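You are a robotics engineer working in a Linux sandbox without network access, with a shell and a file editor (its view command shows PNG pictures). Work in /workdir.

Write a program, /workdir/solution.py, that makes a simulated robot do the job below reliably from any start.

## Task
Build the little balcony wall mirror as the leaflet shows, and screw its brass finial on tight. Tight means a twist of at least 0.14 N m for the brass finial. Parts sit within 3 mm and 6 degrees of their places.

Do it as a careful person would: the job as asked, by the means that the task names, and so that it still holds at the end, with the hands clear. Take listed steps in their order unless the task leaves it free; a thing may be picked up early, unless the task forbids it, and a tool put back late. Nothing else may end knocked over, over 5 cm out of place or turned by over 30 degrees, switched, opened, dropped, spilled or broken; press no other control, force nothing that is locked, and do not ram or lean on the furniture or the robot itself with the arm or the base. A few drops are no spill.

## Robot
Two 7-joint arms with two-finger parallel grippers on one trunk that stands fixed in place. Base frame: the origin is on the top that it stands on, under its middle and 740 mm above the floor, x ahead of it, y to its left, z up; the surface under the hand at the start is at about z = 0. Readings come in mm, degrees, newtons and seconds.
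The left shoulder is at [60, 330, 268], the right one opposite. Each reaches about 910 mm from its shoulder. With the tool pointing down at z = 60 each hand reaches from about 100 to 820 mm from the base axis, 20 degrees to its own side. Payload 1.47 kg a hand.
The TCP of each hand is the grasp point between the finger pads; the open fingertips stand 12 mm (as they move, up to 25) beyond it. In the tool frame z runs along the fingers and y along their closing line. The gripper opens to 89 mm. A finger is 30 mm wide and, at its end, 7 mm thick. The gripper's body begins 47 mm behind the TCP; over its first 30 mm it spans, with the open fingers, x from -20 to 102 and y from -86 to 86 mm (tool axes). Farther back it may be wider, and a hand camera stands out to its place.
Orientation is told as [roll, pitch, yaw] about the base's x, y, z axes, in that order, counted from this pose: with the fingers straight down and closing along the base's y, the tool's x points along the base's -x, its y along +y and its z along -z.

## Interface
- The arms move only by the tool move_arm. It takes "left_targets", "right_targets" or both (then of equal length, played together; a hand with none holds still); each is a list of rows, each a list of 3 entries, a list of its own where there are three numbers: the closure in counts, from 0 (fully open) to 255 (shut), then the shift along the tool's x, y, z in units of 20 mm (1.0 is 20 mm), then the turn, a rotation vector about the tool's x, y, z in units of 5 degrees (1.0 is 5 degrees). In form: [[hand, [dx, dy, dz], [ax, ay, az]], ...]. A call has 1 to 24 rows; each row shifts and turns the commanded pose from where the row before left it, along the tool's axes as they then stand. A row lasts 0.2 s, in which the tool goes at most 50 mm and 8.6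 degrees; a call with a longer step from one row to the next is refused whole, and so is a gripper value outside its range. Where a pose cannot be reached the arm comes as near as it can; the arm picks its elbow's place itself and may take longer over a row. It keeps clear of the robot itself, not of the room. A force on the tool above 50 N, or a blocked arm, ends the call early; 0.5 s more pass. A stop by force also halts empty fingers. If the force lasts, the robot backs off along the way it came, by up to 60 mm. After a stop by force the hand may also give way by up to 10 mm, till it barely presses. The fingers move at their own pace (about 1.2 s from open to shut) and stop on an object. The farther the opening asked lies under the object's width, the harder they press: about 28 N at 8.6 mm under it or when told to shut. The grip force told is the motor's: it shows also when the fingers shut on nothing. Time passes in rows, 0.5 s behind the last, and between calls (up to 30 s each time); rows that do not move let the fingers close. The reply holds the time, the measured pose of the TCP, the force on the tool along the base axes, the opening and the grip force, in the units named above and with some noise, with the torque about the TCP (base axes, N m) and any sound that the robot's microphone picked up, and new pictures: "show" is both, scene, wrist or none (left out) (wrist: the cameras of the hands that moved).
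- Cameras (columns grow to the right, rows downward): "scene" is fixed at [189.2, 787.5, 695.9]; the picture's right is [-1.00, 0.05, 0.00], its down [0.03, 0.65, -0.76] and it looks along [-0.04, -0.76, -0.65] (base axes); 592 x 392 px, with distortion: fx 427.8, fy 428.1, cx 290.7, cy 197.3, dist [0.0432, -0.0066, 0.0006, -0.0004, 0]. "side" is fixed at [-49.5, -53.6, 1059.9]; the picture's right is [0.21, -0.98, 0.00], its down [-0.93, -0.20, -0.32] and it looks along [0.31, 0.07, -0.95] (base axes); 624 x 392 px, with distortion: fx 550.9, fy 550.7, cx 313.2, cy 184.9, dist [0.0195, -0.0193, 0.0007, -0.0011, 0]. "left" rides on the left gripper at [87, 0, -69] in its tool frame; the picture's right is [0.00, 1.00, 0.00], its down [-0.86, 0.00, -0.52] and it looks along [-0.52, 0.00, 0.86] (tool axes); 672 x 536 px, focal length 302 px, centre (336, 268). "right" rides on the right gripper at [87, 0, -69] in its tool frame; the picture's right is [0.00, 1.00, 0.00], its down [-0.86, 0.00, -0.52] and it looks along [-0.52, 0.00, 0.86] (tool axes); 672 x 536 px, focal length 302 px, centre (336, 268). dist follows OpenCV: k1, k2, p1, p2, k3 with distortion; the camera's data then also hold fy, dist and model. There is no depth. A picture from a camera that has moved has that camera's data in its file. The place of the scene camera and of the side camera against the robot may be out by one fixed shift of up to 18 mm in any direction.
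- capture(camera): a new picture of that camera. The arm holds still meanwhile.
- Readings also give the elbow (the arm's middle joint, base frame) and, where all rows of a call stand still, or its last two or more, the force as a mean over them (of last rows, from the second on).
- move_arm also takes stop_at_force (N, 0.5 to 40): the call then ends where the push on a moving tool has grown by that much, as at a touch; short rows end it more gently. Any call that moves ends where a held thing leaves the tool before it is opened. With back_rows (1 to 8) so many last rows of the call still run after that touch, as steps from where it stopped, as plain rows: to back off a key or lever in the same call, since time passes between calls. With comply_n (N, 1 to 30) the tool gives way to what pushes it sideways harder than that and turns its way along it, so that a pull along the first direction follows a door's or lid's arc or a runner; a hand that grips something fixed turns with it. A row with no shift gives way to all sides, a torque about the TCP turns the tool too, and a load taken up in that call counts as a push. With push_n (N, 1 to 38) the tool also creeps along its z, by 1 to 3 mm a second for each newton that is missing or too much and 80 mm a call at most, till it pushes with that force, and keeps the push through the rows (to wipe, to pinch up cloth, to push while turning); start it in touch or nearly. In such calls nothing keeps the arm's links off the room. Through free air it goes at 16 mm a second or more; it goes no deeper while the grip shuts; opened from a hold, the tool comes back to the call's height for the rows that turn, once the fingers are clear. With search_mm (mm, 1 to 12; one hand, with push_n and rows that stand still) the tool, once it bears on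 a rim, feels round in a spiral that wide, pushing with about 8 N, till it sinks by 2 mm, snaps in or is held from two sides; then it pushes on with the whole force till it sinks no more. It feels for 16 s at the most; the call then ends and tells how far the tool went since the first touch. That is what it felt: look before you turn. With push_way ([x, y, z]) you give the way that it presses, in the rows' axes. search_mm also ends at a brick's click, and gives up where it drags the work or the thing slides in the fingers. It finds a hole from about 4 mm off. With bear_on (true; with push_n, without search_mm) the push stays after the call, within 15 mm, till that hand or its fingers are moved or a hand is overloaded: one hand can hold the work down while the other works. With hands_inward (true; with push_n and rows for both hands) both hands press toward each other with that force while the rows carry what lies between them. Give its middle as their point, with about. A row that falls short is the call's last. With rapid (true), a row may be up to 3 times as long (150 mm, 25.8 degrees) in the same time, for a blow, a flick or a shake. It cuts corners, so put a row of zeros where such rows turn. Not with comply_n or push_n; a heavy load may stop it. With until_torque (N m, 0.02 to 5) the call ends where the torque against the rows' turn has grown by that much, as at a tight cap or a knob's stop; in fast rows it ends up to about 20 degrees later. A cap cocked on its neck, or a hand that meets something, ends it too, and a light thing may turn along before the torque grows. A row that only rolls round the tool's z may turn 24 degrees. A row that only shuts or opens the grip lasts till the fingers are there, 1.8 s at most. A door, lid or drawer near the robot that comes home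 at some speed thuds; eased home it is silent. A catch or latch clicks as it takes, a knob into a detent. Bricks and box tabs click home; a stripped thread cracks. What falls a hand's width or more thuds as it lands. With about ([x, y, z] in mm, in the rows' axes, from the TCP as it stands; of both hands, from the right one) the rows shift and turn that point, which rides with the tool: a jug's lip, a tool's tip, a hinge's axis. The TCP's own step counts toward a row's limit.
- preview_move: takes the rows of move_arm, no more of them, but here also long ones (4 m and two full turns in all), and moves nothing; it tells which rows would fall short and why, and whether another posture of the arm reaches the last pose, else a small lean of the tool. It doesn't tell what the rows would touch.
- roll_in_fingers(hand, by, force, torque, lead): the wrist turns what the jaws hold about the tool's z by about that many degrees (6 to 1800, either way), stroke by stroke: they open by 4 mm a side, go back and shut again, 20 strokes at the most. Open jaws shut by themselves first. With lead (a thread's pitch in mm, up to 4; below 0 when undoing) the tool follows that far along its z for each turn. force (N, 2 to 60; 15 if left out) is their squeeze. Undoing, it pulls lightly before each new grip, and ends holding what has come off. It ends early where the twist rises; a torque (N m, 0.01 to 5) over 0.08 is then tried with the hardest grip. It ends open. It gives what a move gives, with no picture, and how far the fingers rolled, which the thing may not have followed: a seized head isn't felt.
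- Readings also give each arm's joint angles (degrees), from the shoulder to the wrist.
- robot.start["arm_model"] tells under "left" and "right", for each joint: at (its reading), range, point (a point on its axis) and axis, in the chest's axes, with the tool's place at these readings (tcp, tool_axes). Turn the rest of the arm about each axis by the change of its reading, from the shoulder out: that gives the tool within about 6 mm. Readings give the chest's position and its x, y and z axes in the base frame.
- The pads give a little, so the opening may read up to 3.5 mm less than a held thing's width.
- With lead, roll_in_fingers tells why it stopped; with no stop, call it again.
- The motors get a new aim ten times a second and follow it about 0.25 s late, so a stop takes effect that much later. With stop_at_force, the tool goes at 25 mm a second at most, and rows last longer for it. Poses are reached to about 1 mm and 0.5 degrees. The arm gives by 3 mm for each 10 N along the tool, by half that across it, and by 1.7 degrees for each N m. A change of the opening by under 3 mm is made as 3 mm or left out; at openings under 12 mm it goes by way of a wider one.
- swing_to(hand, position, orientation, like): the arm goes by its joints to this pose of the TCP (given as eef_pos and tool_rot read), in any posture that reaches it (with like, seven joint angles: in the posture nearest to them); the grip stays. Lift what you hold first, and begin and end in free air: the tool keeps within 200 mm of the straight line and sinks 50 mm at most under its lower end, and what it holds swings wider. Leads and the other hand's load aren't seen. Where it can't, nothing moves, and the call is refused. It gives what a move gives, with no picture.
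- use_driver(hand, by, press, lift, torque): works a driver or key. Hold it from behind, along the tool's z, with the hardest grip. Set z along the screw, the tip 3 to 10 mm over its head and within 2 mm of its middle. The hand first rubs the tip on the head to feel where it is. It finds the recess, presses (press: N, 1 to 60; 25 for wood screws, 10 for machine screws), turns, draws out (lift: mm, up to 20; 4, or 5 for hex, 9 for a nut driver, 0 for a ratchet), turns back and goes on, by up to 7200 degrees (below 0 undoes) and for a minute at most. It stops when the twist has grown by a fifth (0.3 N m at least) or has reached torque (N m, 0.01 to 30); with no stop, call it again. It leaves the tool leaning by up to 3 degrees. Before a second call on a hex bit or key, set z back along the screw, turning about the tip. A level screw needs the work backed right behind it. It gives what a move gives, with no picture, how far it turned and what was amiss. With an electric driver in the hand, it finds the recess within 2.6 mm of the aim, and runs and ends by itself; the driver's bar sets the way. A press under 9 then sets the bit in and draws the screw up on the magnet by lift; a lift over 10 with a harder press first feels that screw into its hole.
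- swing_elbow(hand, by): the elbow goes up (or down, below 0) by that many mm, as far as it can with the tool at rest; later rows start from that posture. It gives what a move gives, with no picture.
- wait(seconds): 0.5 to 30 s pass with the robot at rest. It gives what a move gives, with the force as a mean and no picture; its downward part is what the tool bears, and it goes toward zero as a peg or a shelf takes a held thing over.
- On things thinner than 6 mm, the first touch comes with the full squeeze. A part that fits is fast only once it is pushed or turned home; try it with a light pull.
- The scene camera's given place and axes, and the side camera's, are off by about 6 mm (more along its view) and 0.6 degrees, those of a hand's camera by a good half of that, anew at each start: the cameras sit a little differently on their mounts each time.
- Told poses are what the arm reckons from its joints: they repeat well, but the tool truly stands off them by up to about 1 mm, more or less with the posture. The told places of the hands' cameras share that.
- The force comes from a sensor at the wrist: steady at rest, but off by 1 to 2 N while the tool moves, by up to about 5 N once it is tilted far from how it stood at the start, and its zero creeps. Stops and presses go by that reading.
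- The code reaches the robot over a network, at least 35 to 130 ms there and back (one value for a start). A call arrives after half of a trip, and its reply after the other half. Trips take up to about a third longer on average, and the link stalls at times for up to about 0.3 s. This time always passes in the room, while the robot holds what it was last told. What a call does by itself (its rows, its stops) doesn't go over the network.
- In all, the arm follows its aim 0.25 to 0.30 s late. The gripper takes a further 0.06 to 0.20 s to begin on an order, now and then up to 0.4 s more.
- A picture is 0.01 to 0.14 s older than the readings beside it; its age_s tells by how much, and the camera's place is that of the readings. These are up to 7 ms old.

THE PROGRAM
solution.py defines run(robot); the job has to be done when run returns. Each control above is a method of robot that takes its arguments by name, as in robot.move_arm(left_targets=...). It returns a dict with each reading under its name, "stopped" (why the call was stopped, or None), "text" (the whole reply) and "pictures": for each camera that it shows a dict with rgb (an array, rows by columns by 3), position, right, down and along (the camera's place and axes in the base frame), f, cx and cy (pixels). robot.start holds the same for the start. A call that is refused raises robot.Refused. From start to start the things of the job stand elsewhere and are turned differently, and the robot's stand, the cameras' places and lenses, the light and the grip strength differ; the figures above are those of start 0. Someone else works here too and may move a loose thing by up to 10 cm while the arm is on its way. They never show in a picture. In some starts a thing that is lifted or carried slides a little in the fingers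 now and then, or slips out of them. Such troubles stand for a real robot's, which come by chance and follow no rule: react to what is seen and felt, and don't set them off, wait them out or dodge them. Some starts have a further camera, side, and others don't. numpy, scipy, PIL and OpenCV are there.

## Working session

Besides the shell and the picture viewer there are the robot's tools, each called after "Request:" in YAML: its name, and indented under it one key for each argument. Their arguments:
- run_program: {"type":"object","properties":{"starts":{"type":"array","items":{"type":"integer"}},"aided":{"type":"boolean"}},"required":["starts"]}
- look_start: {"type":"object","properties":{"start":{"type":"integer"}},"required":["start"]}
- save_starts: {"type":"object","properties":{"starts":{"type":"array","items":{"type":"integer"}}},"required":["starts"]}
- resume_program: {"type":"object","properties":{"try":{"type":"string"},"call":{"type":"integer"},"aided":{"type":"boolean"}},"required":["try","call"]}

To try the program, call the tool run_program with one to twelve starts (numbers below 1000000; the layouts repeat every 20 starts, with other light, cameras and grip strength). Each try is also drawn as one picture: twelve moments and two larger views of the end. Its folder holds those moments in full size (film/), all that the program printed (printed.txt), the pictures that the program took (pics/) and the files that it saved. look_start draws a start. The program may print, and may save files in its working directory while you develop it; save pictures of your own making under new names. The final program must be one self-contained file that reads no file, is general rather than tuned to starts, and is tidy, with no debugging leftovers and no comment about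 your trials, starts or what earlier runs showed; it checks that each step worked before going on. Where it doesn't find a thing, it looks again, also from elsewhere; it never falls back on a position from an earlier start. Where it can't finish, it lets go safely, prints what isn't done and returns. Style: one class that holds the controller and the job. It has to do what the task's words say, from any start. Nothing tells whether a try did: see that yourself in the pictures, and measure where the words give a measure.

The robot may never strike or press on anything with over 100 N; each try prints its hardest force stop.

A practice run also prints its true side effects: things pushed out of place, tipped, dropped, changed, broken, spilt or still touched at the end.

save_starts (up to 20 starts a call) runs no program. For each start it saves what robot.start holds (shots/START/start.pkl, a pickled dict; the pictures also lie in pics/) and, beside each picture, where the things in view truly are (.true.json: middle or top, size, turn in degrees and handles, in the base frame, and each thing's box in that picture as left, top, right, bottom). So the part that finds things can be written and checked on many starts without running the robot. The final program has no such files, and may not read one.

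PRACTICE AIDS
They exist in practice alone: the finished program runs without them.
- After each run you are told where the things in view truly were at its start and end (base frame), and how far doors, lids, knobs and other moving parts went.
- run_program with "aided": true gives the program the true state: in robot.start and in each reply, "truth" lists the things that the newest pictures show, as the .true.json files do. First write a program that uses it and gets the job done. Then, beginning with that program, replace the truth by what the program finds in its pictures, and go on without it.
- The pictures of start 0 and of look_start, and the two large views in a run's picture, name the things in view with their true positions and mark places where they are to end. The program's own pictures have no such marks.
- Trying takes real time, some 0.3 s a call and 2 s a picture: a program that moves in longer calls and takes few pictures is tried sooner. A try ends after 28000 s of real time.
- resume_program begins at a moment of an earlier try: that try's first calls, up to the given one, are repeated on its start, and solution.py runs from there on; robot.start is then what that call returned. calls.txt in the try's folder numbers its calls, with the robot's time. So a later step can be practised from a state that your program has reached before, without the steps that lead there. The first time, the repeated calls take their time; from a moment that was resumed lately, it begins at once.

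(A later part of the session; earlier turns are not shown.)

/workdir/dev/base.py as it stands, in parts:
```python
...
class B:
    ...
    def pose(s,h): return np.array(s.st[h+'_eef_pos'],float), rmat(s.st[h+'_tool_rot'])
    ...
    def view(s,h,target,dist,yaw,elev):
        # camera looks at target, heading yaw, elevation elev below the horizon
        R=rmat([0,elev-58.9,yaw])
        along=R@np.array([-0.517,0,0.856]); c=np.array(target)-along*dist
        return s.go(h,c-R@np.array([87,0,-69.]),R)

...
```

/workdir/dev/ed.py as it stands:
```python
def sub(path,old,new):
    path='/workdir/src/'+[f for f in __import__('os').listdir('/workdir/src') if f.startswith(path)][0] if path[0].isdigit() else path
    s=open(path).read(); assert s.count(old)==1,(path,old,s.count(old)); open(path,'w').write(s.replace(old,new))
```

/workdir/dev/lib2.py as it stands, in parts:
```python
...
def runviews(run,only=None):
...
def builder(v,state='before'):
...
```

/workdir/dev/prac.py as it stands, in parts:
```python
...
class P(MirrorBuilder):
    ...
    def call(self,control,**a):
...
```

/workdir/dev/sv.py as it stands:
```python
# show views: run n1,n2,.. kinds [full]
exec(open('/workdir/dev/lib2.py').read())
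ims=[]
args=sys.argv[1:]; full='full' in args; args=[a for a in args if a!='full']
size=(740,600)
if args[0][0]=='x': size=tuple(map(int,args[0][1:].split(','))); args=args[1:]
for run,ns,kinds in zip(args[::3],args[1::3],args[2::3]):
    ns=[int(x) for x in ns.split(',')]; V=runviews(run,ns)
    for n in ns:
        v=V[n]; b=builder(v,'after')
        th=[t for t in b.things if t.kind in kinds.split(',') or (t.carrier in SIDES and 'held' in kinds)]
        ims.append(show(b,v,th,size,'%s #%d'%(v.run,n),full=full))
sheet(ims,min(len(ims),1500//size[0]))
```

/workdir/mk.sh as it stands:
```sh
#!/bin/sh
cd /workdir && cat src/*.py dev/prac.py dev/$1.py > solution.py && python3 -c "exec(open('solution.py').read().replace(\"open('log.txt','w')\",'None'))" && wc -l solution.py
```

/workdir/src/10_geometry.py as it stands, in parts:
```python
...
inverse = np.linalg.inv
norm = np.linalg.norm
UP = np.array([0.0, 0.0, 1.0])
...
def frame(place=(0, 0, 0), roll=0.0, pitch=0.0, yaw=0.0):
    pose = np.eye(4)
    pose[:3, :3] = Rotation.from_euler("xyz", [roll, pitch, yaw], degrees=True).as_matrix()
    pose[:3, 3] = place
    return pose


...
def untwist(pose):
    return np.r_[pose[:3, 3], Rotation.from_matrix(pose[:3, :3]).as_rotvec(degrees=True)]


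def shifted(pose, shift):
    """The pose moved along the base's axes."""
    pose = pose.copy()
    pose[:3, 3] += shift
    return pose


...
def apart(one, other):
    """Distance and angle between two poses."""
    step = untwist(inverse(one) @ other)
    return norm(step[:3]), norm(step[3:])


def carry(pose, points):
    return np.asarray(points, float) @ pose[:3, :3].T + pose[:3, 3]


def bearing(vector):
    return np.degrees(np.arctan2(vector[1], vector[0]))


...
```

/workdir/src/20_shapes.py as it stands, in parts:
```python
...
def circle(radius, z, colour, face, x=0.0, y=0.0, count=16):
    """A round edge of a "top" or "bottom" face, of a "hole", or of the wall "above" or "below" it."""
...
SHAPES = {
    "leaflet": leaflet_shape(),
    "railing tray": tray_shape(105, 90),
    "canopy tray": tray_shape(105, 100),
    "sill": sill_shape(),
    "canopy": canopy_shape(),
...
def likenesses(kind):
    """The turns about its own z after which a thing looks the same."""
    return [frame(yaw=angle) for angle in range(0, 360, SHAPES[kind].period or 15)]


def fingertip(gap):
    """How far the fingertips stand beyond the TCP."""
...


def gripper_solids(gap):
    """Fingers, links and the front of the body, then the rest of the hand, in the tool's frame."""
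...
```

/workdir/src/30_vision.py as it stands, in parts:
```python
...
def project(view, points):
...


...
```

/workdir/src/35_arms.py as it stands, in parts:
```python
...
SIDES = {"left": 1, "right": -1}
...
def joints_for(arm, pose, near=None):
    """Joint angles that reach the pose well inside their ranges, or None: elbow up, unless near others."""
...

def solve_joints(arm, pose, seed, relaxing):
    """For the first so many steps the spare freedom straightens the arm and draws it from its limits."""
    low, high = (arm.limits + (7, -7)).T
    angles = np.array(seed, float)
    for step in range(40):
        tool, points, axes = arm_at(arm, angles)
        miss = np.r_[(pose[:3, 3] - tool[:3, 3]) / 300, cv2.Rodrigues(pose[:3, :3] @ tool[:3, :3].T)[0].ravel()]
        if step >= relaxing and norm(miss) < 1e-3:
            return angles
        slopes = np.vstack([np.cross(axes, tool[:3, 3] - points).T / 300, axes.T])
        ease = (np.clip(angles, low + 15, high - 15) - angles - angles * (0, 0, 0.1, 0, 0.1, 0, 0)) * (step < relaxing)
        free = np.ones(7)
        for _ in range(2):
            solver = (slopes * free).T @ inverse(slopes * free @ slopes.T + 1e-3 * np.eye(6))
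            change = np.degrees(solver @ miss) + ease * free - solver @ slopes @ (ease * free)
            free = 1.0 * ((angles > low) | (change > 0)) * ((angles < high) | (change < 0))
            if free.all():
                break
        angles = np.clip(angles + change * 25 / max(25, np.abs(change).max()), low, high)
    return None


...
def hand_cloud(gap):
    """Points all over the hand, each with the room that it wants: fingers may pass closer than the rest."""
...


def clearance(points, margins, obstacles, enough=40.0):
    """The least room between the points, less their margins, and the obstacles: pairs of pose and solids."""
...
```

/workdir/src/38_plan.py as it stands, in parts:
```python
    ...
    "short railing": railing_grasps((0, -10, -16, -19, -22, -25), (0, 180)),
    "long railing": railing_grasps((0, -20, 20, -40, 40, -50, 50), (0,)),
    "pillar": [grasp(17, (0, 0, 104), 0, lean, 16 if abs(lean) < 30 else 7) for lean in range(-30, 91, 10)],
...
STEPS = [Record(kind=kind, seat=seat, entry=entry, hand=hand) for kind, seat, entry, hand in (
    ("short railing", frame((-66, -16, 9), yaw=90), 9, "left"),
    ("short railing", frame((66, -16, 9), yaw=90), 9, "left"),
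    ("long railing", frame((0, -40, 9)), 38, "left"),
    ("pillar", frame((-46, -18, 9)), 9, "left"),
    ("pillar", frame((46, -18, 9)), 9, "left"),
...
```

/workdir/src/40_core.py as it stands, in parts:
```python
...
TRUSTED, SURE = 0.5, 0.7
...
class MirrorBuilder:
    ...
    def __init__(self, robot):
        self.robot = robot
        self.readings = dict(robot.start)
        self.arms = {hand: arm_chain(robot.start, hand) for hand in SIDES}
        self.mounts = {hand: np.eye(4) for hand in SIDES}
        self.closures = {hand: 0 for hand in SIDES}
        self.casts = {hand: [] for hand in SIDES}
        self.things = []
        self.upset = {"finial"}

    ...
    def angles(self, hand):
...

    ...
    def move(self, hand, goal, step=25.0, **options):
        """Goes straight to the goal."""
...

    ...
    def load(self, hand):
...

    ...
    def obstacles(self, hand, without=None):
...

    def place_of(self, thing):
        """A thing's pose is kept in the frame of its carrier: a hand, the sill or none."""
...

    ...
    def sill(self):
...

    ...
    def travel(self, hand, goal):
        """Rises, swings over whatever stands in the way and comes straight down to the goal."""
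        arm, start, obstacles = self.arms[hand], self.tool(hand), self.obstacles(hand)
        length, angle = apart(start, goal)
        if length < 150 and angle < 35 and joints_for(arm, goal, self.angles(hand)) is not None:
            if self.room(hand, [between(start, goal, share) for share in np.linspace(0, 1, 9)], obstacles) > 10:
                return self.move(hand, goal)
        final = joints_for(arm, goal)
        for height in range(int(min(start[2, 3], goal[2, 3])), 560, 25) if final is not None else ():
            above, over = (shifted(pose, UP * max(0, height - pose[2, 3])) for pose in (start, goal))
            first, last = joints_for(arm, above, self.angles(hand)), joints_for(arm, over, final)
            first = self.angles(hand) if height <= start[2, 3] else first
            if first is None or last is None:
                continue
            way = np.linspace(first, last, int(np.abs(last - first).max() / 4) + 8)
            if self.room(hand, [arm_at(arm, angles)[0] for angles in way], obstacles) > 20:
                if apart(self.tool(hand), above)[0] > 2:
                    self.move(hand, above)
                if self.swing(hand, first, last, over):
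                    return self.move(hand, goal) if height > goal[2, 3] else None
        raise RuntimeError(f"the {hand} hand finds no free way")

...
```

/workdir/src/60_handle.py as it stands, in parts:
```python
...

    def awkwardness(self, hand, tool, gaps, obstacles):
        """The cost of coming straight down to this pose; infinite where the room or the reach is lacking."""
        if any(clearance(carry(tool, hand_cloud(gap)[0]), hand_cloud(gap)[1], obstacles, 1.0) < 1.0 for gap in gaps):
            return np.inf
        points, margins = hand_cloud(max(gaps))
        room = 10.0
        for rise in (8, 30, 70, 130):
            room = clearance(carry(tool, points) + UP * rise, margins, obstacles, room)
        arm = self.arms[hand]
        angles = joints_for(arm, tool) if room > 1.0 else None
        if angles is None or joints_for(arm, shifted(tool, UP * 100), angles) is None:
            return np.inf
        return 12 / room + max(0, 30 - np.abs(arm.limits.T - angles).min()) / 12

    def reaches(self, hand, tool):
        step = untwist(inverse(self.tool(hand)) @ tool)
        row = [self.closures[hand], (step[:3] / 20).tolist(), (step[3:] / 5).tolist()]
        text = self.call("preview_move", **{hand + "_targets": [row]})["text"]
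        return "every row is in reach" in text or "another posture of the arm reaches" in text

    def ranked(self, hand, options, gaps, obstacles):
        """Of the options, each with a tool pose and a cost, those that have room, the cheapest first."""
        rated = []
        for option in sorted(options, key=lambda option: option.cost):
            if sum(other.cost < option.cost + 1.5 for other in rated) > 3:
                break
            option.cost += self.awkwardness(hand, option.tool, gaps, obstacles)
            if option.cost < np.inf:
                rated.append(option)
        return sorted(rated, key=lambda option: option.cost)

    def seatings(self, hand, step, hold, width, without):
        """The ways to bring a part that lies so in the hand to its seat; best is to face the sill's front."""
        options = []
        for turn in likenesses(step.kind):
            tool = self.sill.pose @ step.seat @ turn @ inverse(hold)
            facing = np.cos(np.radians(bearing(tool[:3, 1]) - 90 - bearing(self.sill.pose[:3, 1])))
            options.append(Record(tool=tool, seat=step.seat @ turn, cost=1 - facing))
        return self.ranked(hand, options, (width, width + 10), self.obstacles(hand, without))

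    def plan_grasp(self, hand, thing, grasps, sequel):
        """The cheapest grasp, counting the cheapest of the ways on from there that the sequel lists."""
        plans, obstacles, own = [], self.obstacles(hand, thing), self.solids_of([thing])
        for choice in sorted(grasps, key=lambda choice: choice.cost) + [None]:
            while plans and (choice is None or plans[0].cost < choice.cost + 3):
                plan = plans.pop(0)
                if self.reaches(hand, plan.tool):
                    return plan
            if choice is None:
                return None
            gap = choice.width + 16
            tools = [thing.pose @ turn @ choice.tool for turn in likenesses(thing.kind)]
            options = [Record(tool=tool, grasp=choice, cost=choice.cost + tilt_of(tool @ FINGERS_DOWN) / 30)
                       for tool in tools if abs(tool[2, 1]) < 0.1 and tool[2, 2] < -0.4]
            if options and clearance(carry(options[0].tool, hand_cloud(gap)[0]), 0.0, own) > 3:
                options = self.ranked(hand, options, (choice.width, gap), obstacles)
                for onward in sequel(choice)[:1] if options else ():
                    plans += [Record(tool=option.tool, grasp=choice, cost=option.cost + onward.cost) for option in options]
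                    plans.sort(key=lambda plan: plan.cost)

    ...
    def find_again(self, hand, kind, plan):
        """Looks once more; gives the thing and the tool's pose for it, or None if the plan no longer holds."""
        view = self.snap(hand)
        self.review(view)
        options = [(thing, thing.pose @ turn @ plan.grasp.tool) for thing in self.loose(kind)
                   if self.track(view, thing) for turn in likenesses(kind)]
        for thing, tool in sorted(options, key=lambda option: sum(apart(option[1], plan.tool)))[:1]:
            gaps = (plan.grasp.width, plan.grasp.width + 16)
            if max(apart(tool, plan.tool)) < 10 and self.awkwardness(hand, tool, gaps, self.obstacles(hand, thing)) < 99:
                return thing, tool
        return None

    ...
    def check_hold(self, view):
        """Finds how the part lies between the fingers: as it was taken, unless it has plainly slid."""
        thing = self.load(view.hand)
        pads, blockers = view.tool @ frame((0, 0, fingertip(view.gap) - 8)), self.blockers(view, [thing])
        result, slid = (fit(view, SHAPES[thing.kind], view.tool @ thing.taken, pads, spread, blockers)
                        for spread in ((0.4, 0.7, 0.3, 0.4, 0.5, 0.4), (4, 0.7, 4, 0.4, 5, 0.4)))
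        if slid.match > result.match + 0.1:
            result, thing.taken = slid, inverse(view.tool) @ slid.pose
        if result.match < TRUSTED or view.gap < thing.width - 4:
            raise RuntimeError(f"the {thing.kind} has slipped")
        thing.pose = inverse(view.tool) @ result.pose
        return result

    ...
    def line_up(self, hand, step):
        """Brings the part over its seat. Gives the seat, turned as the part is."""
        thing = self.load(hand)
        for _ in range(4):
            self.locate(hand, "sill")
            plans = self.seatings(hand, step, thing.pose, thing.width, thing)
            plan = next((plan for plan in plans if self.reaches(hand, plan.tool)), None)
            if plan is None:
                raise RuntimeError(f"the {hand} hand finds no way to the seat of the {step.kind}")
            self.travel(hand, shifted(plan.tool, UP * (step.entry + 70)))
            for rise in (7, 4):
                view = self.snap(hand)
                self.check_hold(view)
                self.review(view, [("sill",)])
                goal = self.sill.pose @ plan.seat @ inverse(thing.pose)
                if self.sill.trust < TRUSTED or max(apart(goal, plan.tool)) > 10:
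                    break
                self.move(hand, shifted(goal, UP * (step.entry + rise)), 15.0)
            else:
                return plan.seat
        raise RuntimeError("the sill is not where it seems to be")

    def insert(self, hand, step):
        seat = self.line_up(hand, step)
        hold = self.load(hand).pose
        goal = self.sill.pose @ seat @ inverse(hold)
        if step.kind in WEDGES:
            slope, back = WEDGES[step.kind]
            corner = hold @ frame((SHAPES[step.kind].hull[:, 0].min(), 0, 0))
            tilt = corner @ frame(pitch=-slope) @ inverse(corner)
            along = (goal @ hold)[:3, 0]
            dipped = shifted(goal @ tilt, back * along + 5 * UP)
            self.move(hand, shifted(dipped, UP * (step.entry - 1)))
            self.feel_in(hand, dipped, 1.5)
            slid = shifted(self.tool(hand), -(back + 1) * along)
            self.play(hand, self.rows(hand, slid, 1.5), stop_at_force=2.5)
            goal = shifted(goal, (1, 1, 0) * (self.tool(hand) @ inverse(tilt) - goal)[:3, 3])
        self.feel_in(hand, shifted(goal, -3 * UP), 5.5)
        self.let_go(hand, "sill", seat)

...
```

```bash
cd /workdir; grep "^plan\|preview" runs/014_start5/log.txt runs/014_start0/log.txt | cut -c1-250; cat > dev/t21.py <<'E'
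exec(open('/workdir/dev/lib2.py').read())
for run,n,si in (('014_start5',96,1),('014_start0',103,2)):
    v=runviews(run,[n])[n]; b=builder(v,'after'); th=b.load('left'); th.width=6; st=STEPS[si]
    obs=b.obstacles('left',th)
    for turn in likenesses(st.kind):
        tool=b.sill.pose@st.seat@turn@inverse(th.pose)
        print(tool[:3,3],bearing(tool[:3,1])-90,np.degrees(np.arcsin(tool[2,0])),b.awkwardness('left',tool,(6,16),obs),[round(clearance(carry(tool,hand_cloud(16)[0]),hand_cloud(16)[1],[o]),1) for o in obs])
        for r in (0,79,100,150,200,250): print(r,joints_for(b.arms['left'],shifted(tool,UP*r)),joints_for(b.arms['left'],shifted(b.tool('left'),UP*r),b.angles('left')))
E
python3 dev/t21.py; python3 dev/sv.py x490,400 014_start0 46,51,53,76,81,83 held
```

```text
runs/014_start5/log.txt:plan left short railing [270.1 366.7   5.3] y-85.5 t0.1 6.3s 1 previews cost 7.0 tool [268.4 388.3  50.8] hd -86 lean -10 local [-21.7   0.   45.4]
runs/014_start5/log.txt:plan left short railing [278.4 270.5   5.8] y-85.3 t0.1 3.5s 1 previews cost 13.0 tool [277.  287.2  50. ] hd -85 lean -25 local [-16.6   0.   44.2]
runs/014_start0/log.txt:plan left short railing [263.9 287.5   5.2] y-91.3 t0.1 3.4s 1 previews cost 7.6 tool [264.4 314.8  50. ] hd -91 lean -20 local [-27.4   0.   44.7]
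runs/014_start0/log.txt:plan left short railing [266.9 382.9   5.3] y-91.3 t0.1 5.1s 1 previews cost 6.1 tool [267.4 404.7  50.7] hd -91 lean -10 local [-21.7   0.   45.4]
runs/014_start0/log.txt:plan left long railing [327.6 332.2   4.5] y89.1 t0.0 7.3s 1 previews cost 7.9 tool [328.2 372.2  50.1] hd 89 lean -0 local [40.   0.  45.7]
[200.04 120.28  52.92] -84.52628180397268 -24.610296549812986 3.0668001879126594 [np.float64(23.9), 40.0, 40.0, np.float64(39.8), 40.0, 40.0, 40.0, 40.0, np.float64(5.5), 40.0, 40.0, 40.0, 40.0, 40.0, 40.0, np.float64(15.9), 40.0, 40.0]
0 [120.22 -38.26 -56.42 173.4   99.81 -23.02  53.25] [-22.31 -43.86  14.04 174.    40.56  59.92  58.16]
79 None [ -5.02 -53.96  -7.4  166.9   19.99  70.01  78.17]
100 None [ -5.23 -54.96  -7.16 163.96  19.68  73.74  79.57]
150 [ 40.44 -68.83   3.81 174.    23.32  57.95 128.23] [ -5.29 -55.61  -6.82 156.29  19.32  81.52  82.54]
200 [ 50.07 -69.04  -5.34 166.56  10.64  62.81 139.45] [ -5.07 -54.49  -6.63 147.88  19.34  88.33  85.15]
250 [ 51.33 -67.02  -5.52 157.86   9.65  69.11 141.81] [ -4.67 -52.15  -6.58 138.75  19.61  94.64  87.59]
[317.09  53.49  55.15] -247.94193131835414 -0.32699003939325944 inf [np.float64(30.1), 40.0, 40.0, 40.0, 40.0, 40.0, 40.0, 40.0, np.float64(0.2), 40.0, 40.0, 40.0, 40.0, 40.0, 40.0, 40.0, 40.0, np.float64(8.2)]
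0 [ 47.12   2.12   0.01 147.59  -0.29  30.58 -20.58] [ -7.4  -29.99  -1.63 165.68  -1.72  44.15 -99.  ]
79 [ 47.11  -9.36   0.05 143.8   -0.19  45.86 -20.67] [ -7.27 -39.37  -1.41 157.26  -1.45  61.95 -99.11]
100 [ 47.11 -11.67   0.05 142.15  -0.18  49.82 -20.69] [ -7.23 -40.63  -1.36 154.46  -1.39  66.01 -99.13]
150 [ 47.12 -15.92   0.05 137.26  -0.16  58.95 -20.72] [ -7.18 -42.04  -1.23 147.03  -1.25  74.85 -99.19]
200 [ 47.12 -18.46   0.05 131.11  -0.14  67.65 -20.74] [ -7.13 -41.7   -1.13 138.71  -1.14  82.83 -99.26]
250 [ 47.13 -19.45   0.05 123.77  -0.14  75.99 -20.76] [ -7.08 -39.99  -1.05 129.43  -1.06  90.4  -99.31]
[347.62 -19.8   54.98] -67.94186978367865 -0.08795700907920963 inf [np.float64(30.0), 40.0, 40.0, 40.0, 40.0, 40.0, 40.0, 40.0, np.float64(0.8), 40.0, 40.0, 40.0, 40.0, 40.0, np.float64(8.2), 40.0, 40.0, 40.0]
0 [ 61.89  13.79 -11.19 132.11   4.76  34.37 159.12] [ -7.4  -29.99  -1.63 165.68  -1.72  44.15 -99.  ]
79 [ 54.01   4.03  -3.48 128.83   0.38  47.08 162.3 ] [ -7.27 -39.37  -1.41 157.26  -1.45  61.95 -99.11]
100 [ 51.96   2.03  -1.4  127.36   0.11  50.53 162.51] [ -7.23 -40.63  -1.36 154.46  -1.39  66.01 -99.13]
150 [ 48.38  -1.75   2.17 122.92   0.12  58.75 162.51] [ -7.18 -42.04  -1.23 147.03  -1.25  74.85 -99.19]
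200 [ 46.38  -4.16   4.07 117.16   0.36  66.91 162.32] [ -7.13 -41.7   -1.13 138.71  -1.14  82.83 -99.26]
250 [ 45.59  -5.21   4.74 110.07   0.48  75.04 162.22] [ -7.08 -39.99  -1.05 129.43  -1.06  90.4  -99.31]
```

View /workdir/pics/a.png

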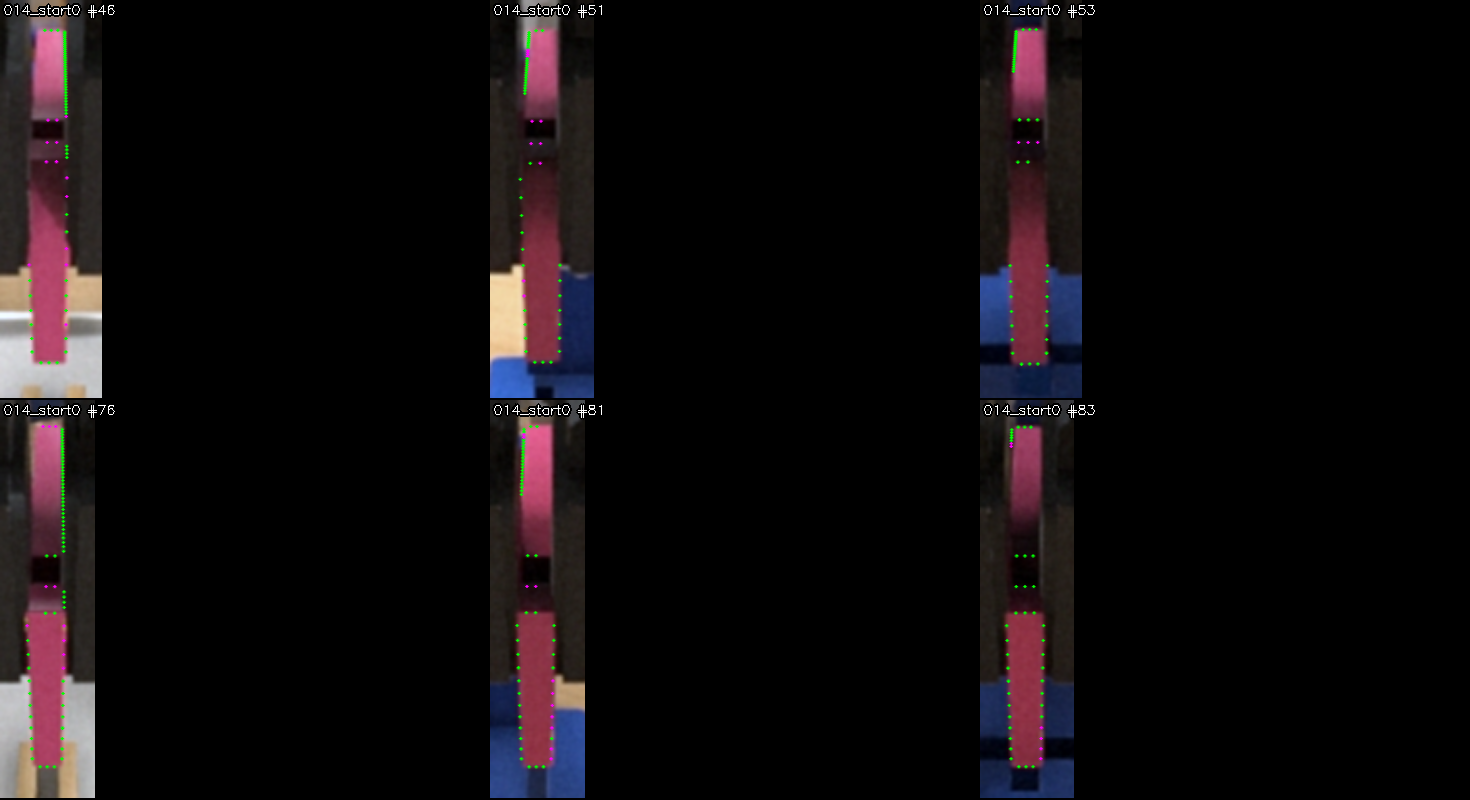

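```bash
cd /workdir; python3 - <<'E'
exec(open('dev/ed.py').read())
s=open('src/38_plan.py').read()
s=s.replace('frame((-66, -16, 9), yaw=90), 9,','frame((-66, -16, 11), yaw=90), 7,').replace('frame((66, -16, 9), yaw=90), 9,','frame((66, -16, 11), yaw=90), 7,').replace('frame((0, -40, 9)), 38','frame((0, -40, 11)), 38')
s=s.replace('(0, -20, 20, -40, 40, -50, 50)','(0, -20, 20, -32, 32, -43, 43)')
open('src/38_plan.py','w').write(s)
sub('60','''        pads, blockers = view.tool @ frame((0, 0, fingertip(view.gap) - 8)), self.blockers(view, [thing])
''','''        pads = view.tool @ frame((0, 0, fingertip(view.gap) - 8))
        blockers = [(view.tool, gripper_solids(view.gap + 7)[0])]
''')
sub('60','''    def awkwardness(self, hand, tool, gaps, obstacles):
        """The cost of coming straight down to this pose; infinite where the room or the reach is lacking."""
        if any(clearance(carry(tool, hand_cloud(gap)[0]), hand_cloud(gap)[1], obstacles, 1.0) < 1.0 for gap in gaps):
            return np.inf
        points, margins = hand_cloud(max(gaps))
        room = 10.0
        for rise in (8, 30, 70, 130):
            room = clearance(carry(tool, points) + UP * rise, margins, obstacles, room)
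        arm = self.arms[hand]
        angles = joints_for(arm, tool) if room > 1.0 else None
        if angles is None or joints_for(arm, shifted(tool, UP * 100), angles) is None:
            return np.inf
        return 12 / room + max(0, 30 - np.abs(arm.limits.T - angles).min()) / 12

    def reaches(self, hand, tool):
        step = untwist(inverse(self.tool(hand)) @ tool)
        row = [self.closures[hand], (step[:3] / 20).tolist(), (step[3:] / 5).tolist()]
        text = self.call("preview_move", **{hand + "_targets": [row]})["text"]
        return "every row is in reach" in text or "another posture of the arm reaches" in text

    def ranked(self, hand, options, gaps, obstacles):''','''    def awkwardness(self, hand, tool, gaps, obstacles, least):
        """The cost of coming straight down to this pose; infinite where the least room or the reach is lacking."""
        room = 10.0
        for gap, rise in [(gap, 0) for gap in gaps] + [(max(gaps), rise) for rise in (8, 18, 35, 70, 130)]:
            points, margins = hand_cloud(gap)
            room = clearance(carry(tool, points) + UP * rise, margins, obstacles, room)
            if room < least:
                return np.inf
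        angles = descent(self.arms[hand], tool, 110)
        if angles is None or any(max(apart(tool, other)) < 4 for other in self.out_of_reach[hand]):
            return np.inf
        return 20 / (max(room, 0) + 1) + max(0, 30 - np.abs(self.arms[hand].limits.T - angles).min()) / 12

    def reaches(self, hand, tool, straight=False):
        """Asks the robot whether the hand gets there, in any posture or straight from where it is."""
        step = untwist(inverse(self.tool(hand)) @ tool)
        row = [self.closures[hand], (step[:3] / 20).tolist(), (step[3:] / 5).tolist()]
        text = self.call("preview_move", **{hand + "_targets": [row]})["text"]
        if "every row is in reach" in text or (not straight and "another posture of the arm reaches" in text):
            return True
        self.out_of_reach[hand].append(tool)
        return False

    def ranked(self, hand, options, gaps, obstacles, least):''')
sub('60','self.awkwardness(hand, option.tool, gaps, obstacles)','self.awkwardness(hand, option.tool, gaps, obstacles, least)')
sub('60','def seatings(self, hand, step, hold, width, without):','def seatings(self, hand, step, hold, width, without, least=1.5):')
sub('60','(width, width + 10), self.obstacles(hand, without))','(width, width + 10), self.obstacles(hand, without), least)')
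sub('60','(choice.width, gap), obstacles)','(choice.width, gap), obstacles, 1.5)')
sub('60','''            if max(apart(tool, plan.tool)) < 10 and self.awkwardness(hand, tool, gaps, self.obstacles(hand, thing)) < 99:
                return thing, tool
''','''            cost = self.awkwardness(hand, tool, gaps, self.obstacles(hand, thing), 0.0)
            if max(apart(tool, plan.tool)) < 10 and cost < np.inf and self.reaches(hand, tool, True):
                return thing, tool
''')
sub('60','thing.pose, thing.width, thing)','thing.pose, thing.width, thing, -1.5)')
sub('60','if self.sill.trust < TRUSTED or max(apart(goal, plan.tool)) > 10:','if self.sill.trust < TRUSTED or max(apart(goal, plan.tool)) > 10 or not self.reaches(hand, goal, True):')
sub('60','''            corner = hold @ frame((SHAPES[step.kind].hull[:, 0].min(), 0, 0))
            tilt = corner @ frame(pitch=-slope) @ inverse(corner)
            along = (goal @ hold)[:3, 0]
            dipped = shifted(goal @ tilt, back * along + 5 * UP)
            self.move(hand, shifted(dipped, UP * (step.entry - 1)))
''','''            end = np.sign(inverse(hold)[0, 3]) if SHAPES[step.kind].period == 180 else -1
            corner = hold @ frame((end * SHAPES[step.kind].hull[:, 0].max(), 0, 0))
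            tilt = corner @ frame(pitch=end * slope) @ inverse(corner)
            along = -end * (goal @ hold)[:3, 0]
            dipped = shifted(goal @ tilt, back * along + 3.5 * UP)
            self.move(hand, shifted(dipped, UP * (step.entry + 0.5)))
''')
sub('40','''        self.things = []
''','''        self.out_of_reach = {hand: [] for hand in SIDES}
        self.things = []
''')
sub('40','''        final = joints_for(arm, goal)
        for height in range(int(min(start[2, 3], goal[2, 3])), 560, 25) if final is not None else ():
            above, over = (shifted(pose, UP * max(0, height - pose[2, 3])) for pose in (start, goal))
            first, last = joints_for(arm, above, self.angles(hand)), joints_for(arm, over, final)
            first = self.angles(hand) if height <= start[2, 3] else first
            if first is None or last is None:
                continue
''','''        for height in range(int(min(start[2, 3], goal[2, 3])), 560, 25):
            above, over = (shifted(pose, UP * max(0, height - pose[2, 3])) for pose in (start, goal))
            first = self.angles(hand) if height <= start[2, 3] else joints_for(arm, above, self.angles(hand))
            last = joints_for(arm, over)
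            if first is None or last is None or joints_for(arm, goal, last) is None:
                continue
''')
sub('35','''def solve_joints(arm''','''def descent(arm, pose, height):
    """The joint angles at the pose after coming down to it from that height, or None."""
    angles = joints_for(arm, shifted(pose, UP * height))
    return None if angles is None else joints_for(arm, pose, angles)


def solve_joints(arm''')
sub('35','low, high = (arm.limits + (7, -7)).T','low, high = (arm.limits + (5, -5)).T')
E
python3 - <<'E'
import pickle
st=pickle.load(open('/workdir/shots/0/start.pkl','rb')); print(st['arm_model']['left']['range'])
E
(python3 dev/t18.py 0,1,2,3,4,5,6,7,8,9 > /tmp/a.txt &  python3 dev/t18.py 10,11,12,13,14,15,16,17,18,19 > /tmp/b.txt; wait); cat /tmp/a.txt /tmp/b.txt; ./mk.sh run_a
```

```text
[[-175.0, 175.0], [-116.0, 118.0], [-175.0, 175.0], [-3.0, 181.0], [-175.0, 175.0], [-95.0, 178.0], [-175.0, 175.0]]
Still running in the background as job /tmp/bash_jobs.1000/a39ac4222f00 (pid 3416).
```

Request:
run_program:
  starts: [0,6]
  aided: true

```text
start 0: the program ran to its end; ended at 354 s after 278 calls; force stops 0; side effects: jh front is still touched; picture: runs/015_start0/film.png
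truly, at the start (base frame, mm): mirror wall sill middle [303.0, 4.0, 88.0], turned 111.0 degrees; short railing middle [266.0, 381.0, 24.0], turned -91.0 degrees; short railing middle [264.0, 285.0, 24.0], turned -91.0 degrees; long railing middle [325.0, 332.0, 24.0], turned -91.0 degrees; turned pillar middle [213.0, 375.0, 66.0], turned -91.0 degrees; turned pillar middle [211.0, 295.0, 66.0], turned -91.0 degrees; red canopy middle [356.0, -262.0, 16.0], turned -91.0 degrees; white dome middle [247.0, -237.0, 19.0], turned 76.0 degrees; brass finial middle [101.0, -181.0, 10.0], turned -151.0 degrees; balcony mirror leaflet middle [589.0, -231.0, 133.0], turned -95.0 degrees; canopy tray middle [317.0, -262.0, 7.0], turned -91.0 degrees; railing tray middle [270.0, 333.0, 8.0], turned -91.0 degrees
truly, at the end (base frame, mm): mirror wall sill middle [304.0, 7.0, 88.0], turned 112.0 degrees; short railing middle [284.0, 70.0, 30.0], turned -158.0 degrees; short railing middle [334.0, -53.0, 30.0], turned -157.0 degrees; long railing middle [331.0, 18.0, 30.0], turned 112.0 degrees; turned pillar middle [214.0, 375.0, 66.0], turned -91.0 degrees; turned pillar middle [212.0, 295.0, 66.0], turned -92.0 degrees; red canopy middle [356.0, -262.0, 16.0], turned -91.0 degrees; white dome middle [247.0, -237.0, 19.0], turned 76.0 degrees; brass finial middle [101.0, -181.0, 10.0], turned -151.0 degrees; canopy tray middle [317.0, -262.0, 7.0], turned -91.0 degrees; balcony mirror leaflet middle [589.0, -231.0, 133.0], turned -95.0 degrees; railing tray middle [270.0, 333.0, 8.0], turned -91.0 degrees
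^^^^^^^^^^^^^^^^^^^^^^^^^^^^
  File "solution.py", line 1205, in feel_in
    raise RuntimeError(f"the {thing.kind} does not go into its seat")
RuntimeError: the long railing does not go into its seat

start 6: the program ran to its end; ended at 285 s after 154 calls; force stops 0; side effects: jh pillar1 is still touched; picture: runs/015_start6/film.png
truly, at the start (base frame, mm): mirror wall sill middle [233.0, 60.0, 88.0], turned -156.0 degrees; short railing middle [264.0, 485.0, 24.0], turned -90.0 degrees; short railing middle [264.0, 389.0, 24.0], turned -90.0 degrees; long railing middle [324.0, 436.0, 24.0], turned -90.0 degrees; turned pillar middle [211.0, 477.0, 66.0], turned -90.0 degrees; turned pillar middle [211.0, 397.0, 66.0], turned -90.0 degrees; red canopy middle [299.0, -150.0, 16.0], turned -90.0 degrees; white dome middle [204.0, -105.0, 19.0], turned -90.0 degrees; brass finial middle [116.0, -88.0, 10.0], turned -7.0 degrees; balcony mirror leaflet middle [519.0, -133.0, 133.0], turned -89.0 degrees; railing tray middle [269.0, 437.0, 8.0], turned -90.0 degrees; canopy tray middle [260.0, -150.0, 7.0], turned -90.0 degrees
truly, at the end (base frame, mm): mirror wall sill middle [233.0, 60.0, 88.0], turned -156.0 degrees; short railing middle [171.0, 38.0, 30.0], turned -65.0 degrees; short railing middle [291.0, 92.0, 30.0], turned -65.0 degrees; long railing middle [221.0, 87.0, 30.0], turned -156.0 degrees; turned pillar middle [272.0, 86.0, 84.0], turned 120.0 degrees; turned pillar middle [209.0, 397.0, 66.0], turned -90.0 degrees; red canopy middle [299.0, -150.0, 16.0], turned -90.0 degrees; white dome middle [204.0, -105.0, 19.0], turned -90.0 degrees; brass finial middle [116.0, -88.0, 10.0], turned -7.0 degrees; canopy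 tray middle [260.0, -150.0, 7.0], turned -90.0 degrees; balcony mirror leaflet middle [519.0, -133.0, 133.0], turned -89.0 degrees; railing tray middle [267.0, 437.0, 8.0], turned -90.0 degrees
uper().check_hold(view)
           ~~~~~~~~~~~~~~~~~~^^^^^^
  File "solution.py", line 1183, in check_hold
    raise RuntimeError(f"the {thing.kind} has slipped")
RuntimeError: the pillar has slipped
```

```bash
cd /workdir; cat /tmp/a.txt /tmp/b.txt; sed -n '/==== STEP long/,$p' runs/015_start0/log.txt | grep -v review | cut -c1-200 | head -16;  sed -n '/==== STEP/,$p' runs/015_start6/log.txt | grep -v "review\|sill True" | cut -c1-200 | head -50
```

```text
0 l7/-10 r--    |l10/-15 r--   |l9/-10 r8/10  |l6/0          |l6/0          |r6/0          |r10/0 l8/0     95s
1 l6/-10        |l8/-15 r--    |l9/10 r9/20   |l6/-10        |l6/-10        |r5/0          |r22/40 l23/40  74s
2 l7/-10 r--    |l9/-15 r--    |l9/-10 r8/10  |l6/0          |l8/-10 r6/-20 |r6/0          |r16/-20 l12/-10  94s
3 l7/-10 r8/0   |l9/-15 r8/-15 |l8/-10 r8/-10 |l6/0          |l6/0          |r6/0          |r17/-20 l14/-20  85s
4 l8/-10 r--    |l11/15 r11/15 |l8/-10 r8/-10 |l7/0          |l6/0          |r6/0          |r16/-20 l14/-20  85s
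5 l8/-10 r--    |l15/-25 r--   |l9/-20 r8/10  |l6/0          |l7/0 r4/0     |r6/0          |r16/-20 l8/0   109s
6 l8/-10 r--    |l11/-15 r--   |l9/20 r8/20   |l6/0          |l6/0          |r5/0          |r10/0 l8/0     124s
7 l7/-10        |l9/-15 r--    |l9/10 r8/10   |l6/0          |l6/0          |r5/0          |r14/-10 l8/0   131s
8 l11/-20 r6/0  |l-- r13/15    |l10/-10 r9/-20 |l10/-30 r7/-30 |l7/-10 r4/0   |r6/0          |r14/-10 l8/0   119s
9 l6/-10        |l9/-15 r--    |l8/10 r9/-25  |l6/0          |l6/0          |r5/0          |r-- l--        75s
10 l7/-10 r--    |l10/-15 r--   |l9/-10 r8/-10 |l6/0          |l6/0          |r6/0          |r10/0 l8/0     113s
11 l8/-10 r--    |l11/-15 r--   |l9/-20 r8/10  |l6/0          |l6/0          |r5/0          |r10/0 l8/0     137s
12 l7/-20 r--    |l9/-15 r--    |l10/-25 r8/10 |l7/-30 r7/-30 |l8/-10 r6/-10 |r5/0          |r14/-10 l9/0   132s
13 l8/-10 r--    |l9/-15 r--    |l9/-10 r8/-10 |l6/0          |l6/0          |r5/0          |r10/0 l8/0     103s
14 l7/-10 r--    |l-- r--       |l9/-20 r9/-25 |l6/0          |l7/0 r5/-10   |r5/0          |r14/-10 l8/0   106s
15 l8/0 r--      |l9/-15 r7/-15 |l9/10 r8/-10  |l7/-10        |l6/0          |r6/0          |r20/-30 l18/-30  94s
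16 l7/-10        |l8/-15 r--    |l8/-10 r10/-10 |l5/0          |l4/0          |r7/0          |r18/-20 l--    92s
17 l7/-10        |l9/-15 r7/-15 |l8/-10 r8/-10 |l6/0          |l6/0          |r6/0          |r16/-10 l12/10  94s
18 l7/-10        |l9/-15 r7/-15 |l8/10 r8/10   |l6/0          |l6/0          |r6/0          |r14/-10 l8/0   106s
19 l7/-10        |l9/-15 r--    |l8/-10 r8/10  |l6/0          |l6/0          |r6/0          |r16/-10 l8/0   88s
==== STEP long railing
#103 hold long railing m0.86 s0.70 [-0.06, 1.61, -0.41, -0.14, 0.15, 0.06] gap 6.1
#106 hold long railing m0.97 s0.58 [0.03, -0.62, -4.13, 0.09, -0.12, 0.14] gap 6.1
#106 sill True 0.99 [1.05, -0.1, 0.23, -0.09, -0.13, 0.02] z0.58
#108 hold long railing m0.87 s0.68 [0.05, -0.42, 0.02, 0.25, -0.14, -0.07] gap 6.1
#108 sill True 0.99 [-0.33, -0.14, 0.0, 0.02, 0.07, 0.05] z0.58
PRESS long railing short 4.3 at [345.1, -19.9, 63.1] F [-0.1, 0.2, 0.9] T [0.04, 0.04, 0.01] #111
PRESS long railing short 5.3 at [345.5, -20.5, 64.1] F [-0.4, 0.2, 0.9] T [0.08, -0.02, -0.01] #114
PRESS long railing short 3.8 at [344.7, -20.3, 62.6] F [0.6, 0.3, 0.5] T [0.06, 0.05, -0.05] #117
PRESS long railing short 4.3 at [346.1, -20.1, 63.1] F [-0.2, 0.1, 0.5] T [0.03, 0.02, 0.02] #120
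PRESS long railing short 3.8 at [345.3, -20.6, 62.6] F [-0.2, 0.4, -0.1] T [-0.03, -0.06, -0.03] #123
PRESS long railing short 0.1 at [345.9, -19.7, 58.9] F [-0.6, 0.2, 0.3] T [-0.03, 0.03, 0.03] #126
PRESS long railing short 8.7 at [346.0, -18.6, 56.2] F [0.0, -0.2, -0.3] T [-0.04, -0.03, 0.0] #128
PRESS long railing short 6.1 at [346.4, -20.5, 53.6] F [-0.1, 0.4, 0.6] T [-0.03, 0.0, 0.0] #131
PRESS long railing short 6.0 at [347.1, -21.3, 53.5] F [-0.1, 0.6, 0.4] T [-0.05, 0.01, -0.01] #134
PRESS long railing short 6.2 at [346.3, -19.4, 53.7] F [-0.5, 0.4, 0.9] T [-0.05, -0.05, -0.01] #137
==== STEP short railing
#63 hold short railing m0.96 s0.40 [-0.21, -0.74, -0.11, 0.01, 0.1, -0.11] gap 6.1
#68 hold short railing m0.90 s0.44 [1.72, -0.6, -1.63, 0.03, -0.09, 0.13] gap 6.1
#70 hold short railing m0.96 s0.43 [0.13, 0.04, -0.17, -0.11, -0.17, -0.07] gap 6.1
PRESS short railing short 0.0 at [280.3, 116.1, 59.4] F [-0.3, 0.0, -0.1] T [-0.1, 0.06, -0.05] #73
PRESS short railing short 5.1 at [279.6, 117.7, 55.9] F [-0.3, 0.3, 1.6] T [0.02, 0.07, 0.0] #75
==== STEP short railing
#90 hold short railing m0.84 s0.51 [-0.5, -0.4, -0.47, -0.08, -0.02, -0.31] gap 6.1
#95 hold short railing m0.96 s0.48 [1.42, -0.12, -2.51, -0.06, 0.39, -0.15] gap 6.1
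#97 hold short railing m0.95 s0.48 [-0.0, 0.0, 0.07, 0.09, -0.02, 0.01] gap 6.1
PRESS short railing short 0.3 at [164.6, 52.2, 58.3] F [0.3, 0.9, 0.3] T [-0.1, 0.04, -0.02] #100
PRESS short railing short 6.0 at [163.9, 54.0, 54.8] F [0.6, 0.5, 0.2] T [-0.08, 0.06, -0.03] #102
PRESS short railing short 5.4 at [165.0, 53.1, 54.2] F [0.2, 0.5, 0.4] T [-0.1, 0.08, -0.03] #105
==== STEP long railing
#122 hold long railing m0.82 s0.68 [-0.12, 1.15, -0.46, 0.08, -0.11, -0.09] gap 6.1
#125 hold long railing m0.72 s0.83 [0.03, 1.35, -0.08, 0.17, 0.24, -0.29] gap 6.1
#127 hold long railing m0.83 s0.83 [0.08, 1.54, 0.55, 0.15, 0.09, -0.13] gap 6.1
PRESS long railing short -0.3 at [244.2, 96.9, 63.2] F [0.1, -0.2, -0.3] T [0.01, 0.05, -0.01] #131
PRESS long railing short 5.5 at [243.7, 96.6, 58.1] F [0.4, -0.1, -0.2] T [-0.01, 0.08, 0.0] #133
==== STEP pillar
#149 hold pillar m0.64 s0.83 [-0.13, 0.27, -0.14, 0.19, 0.16, 0.0] gap 16.3
#152 hold pillar m0.52 s0.80 [0.27, -1.5, -0.07, 0.32, 0.73, -0.0] gap 16.3
Traceback (most recent call last):
  File "solution.py", line 1329, in run
    log('==== STEP',s.kind); b.add(s)
                             ~~~~~^^^
  File "solution.py", line 1262, in add
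    self.insert(self.pick(step.hand, step.kind, choose), step)
    ~~~~~~~~~~~^^^^^^^^^^^^^^^^^^^^^^^^^^^^^^^^^^^^^^^^^^^^^^^
  File "solution.py", line 1240, in insert
    seat = self.line_up(hand, step)
  File "solution.py", line 1229, in line_up
    self.check_hold(view)
    ~~~~~~~~~~~~~~~^^^^^^
  File "solution.py", line 1314, in check_hold
    try: r=super().check_hold(view)
           ~~~~~~~~~~~~~~~~~~^^^^^^
  File "solution.py", line 1183, in check_hold
    raise RuntimeError(f"the {thing.kind} has slipped")
RuntimeError: the pillar has slipped
```

```bash
cd /workdir; python3 dev/sv.py x370,800 015_start6 149,152,127 held 015_start0 108 held
```

```text
(no output)
```

View /workdir/pics/a.png

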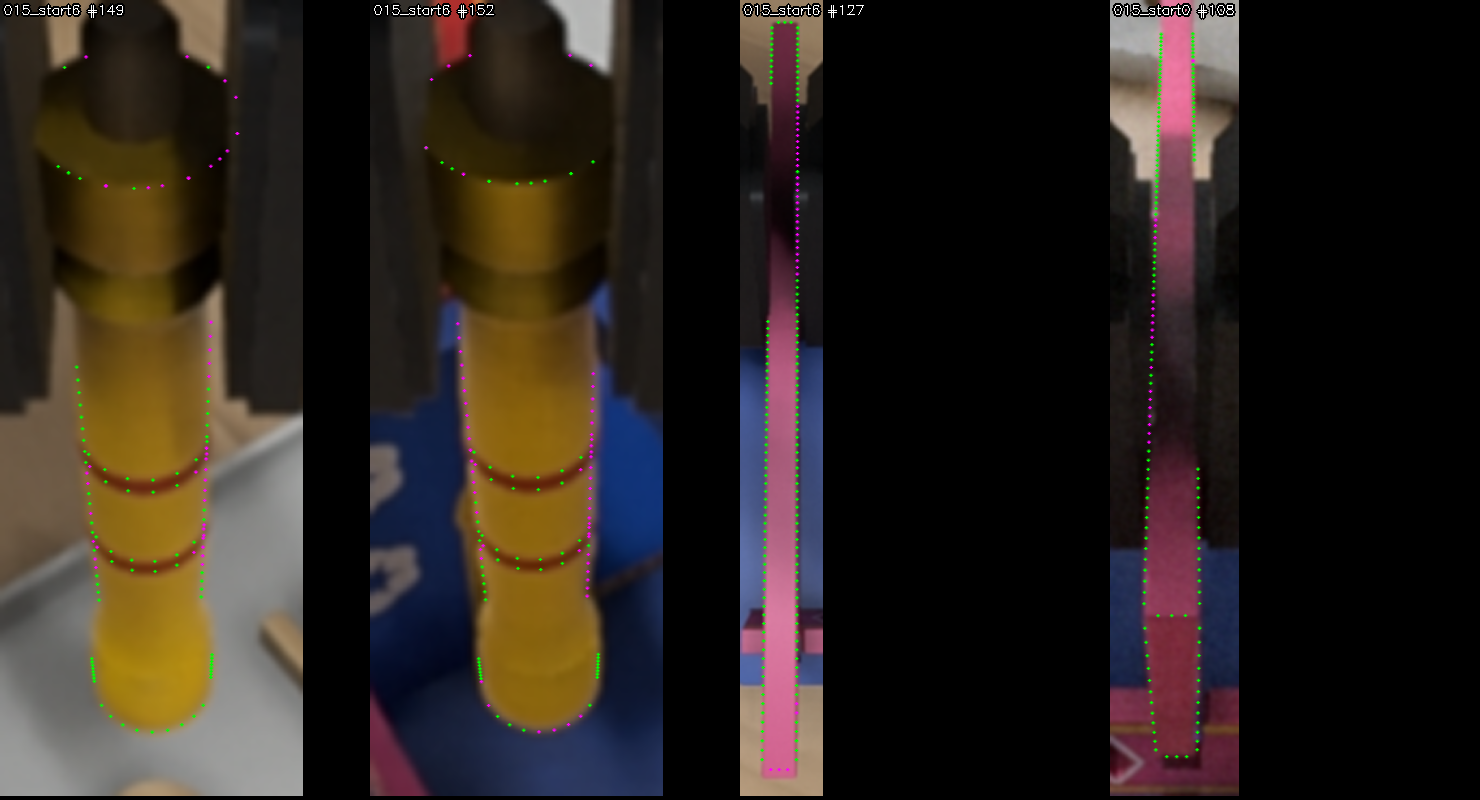

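```bash
cd /workdir; cat > dev/t22.py <<'E'
exec(open('/workdir/dev/lib2.py').read())
V=runviews('015_start6'); ns=[n for n in V if n>140]; print(ns)
ims=[]
for n in ns:
    v=V[n]; b=builder(v,'after')
    for th in [t for t in b.things if t.kind=='pillar']:
        P=b.place_of(th); e=carry(inverse(P),v.camera[:3,3]); 
        if norm(e-(0,0,60))>230: continue
        side=np.cross(UP,e); side/=norm(side)
        zs=np.arange(125,-8,-1/5); rs=np.arange(-13,13,1/5)
        pts=rs[None,:,None]*side+zs[:,None,None]*UP
        px=project(v,carry(P,pts.reshape(-1,3))).reshape(len(zs),len(rs),2).astype(np.float32)
        im=np.clip(cv2.remap(v.image,px[...,0],px[...,1],cv2.INTER_CUBIC)*1.3,0,255).astype(np.uint8)[...,::-1].copy()
        for z in range(0,121,10):
            cv2.putText(im,str(z),(0,int((125-z)*5)),0,0.35,(255,255,255))
            for r in (-8.5,-6.7,6.7,8.5): cv2.circle(im,(int(round((r+13)*5)),int((125-z)*5)),1,(0,255,0),-1)
        cv2.putText(im,'%d %.0f'%(n,np.degrees(np.arctan2(e[2]-60,norm(e[:2])))),(30,12),0,0.4,(0,255,255)); ims.append(im)
cv2.imwrite('/workdir/pics/a.png',np.hstack(ims[:11]))
E
python3 dev/t22.py
```

```text
[141, 143, 149, 152, 154]
```

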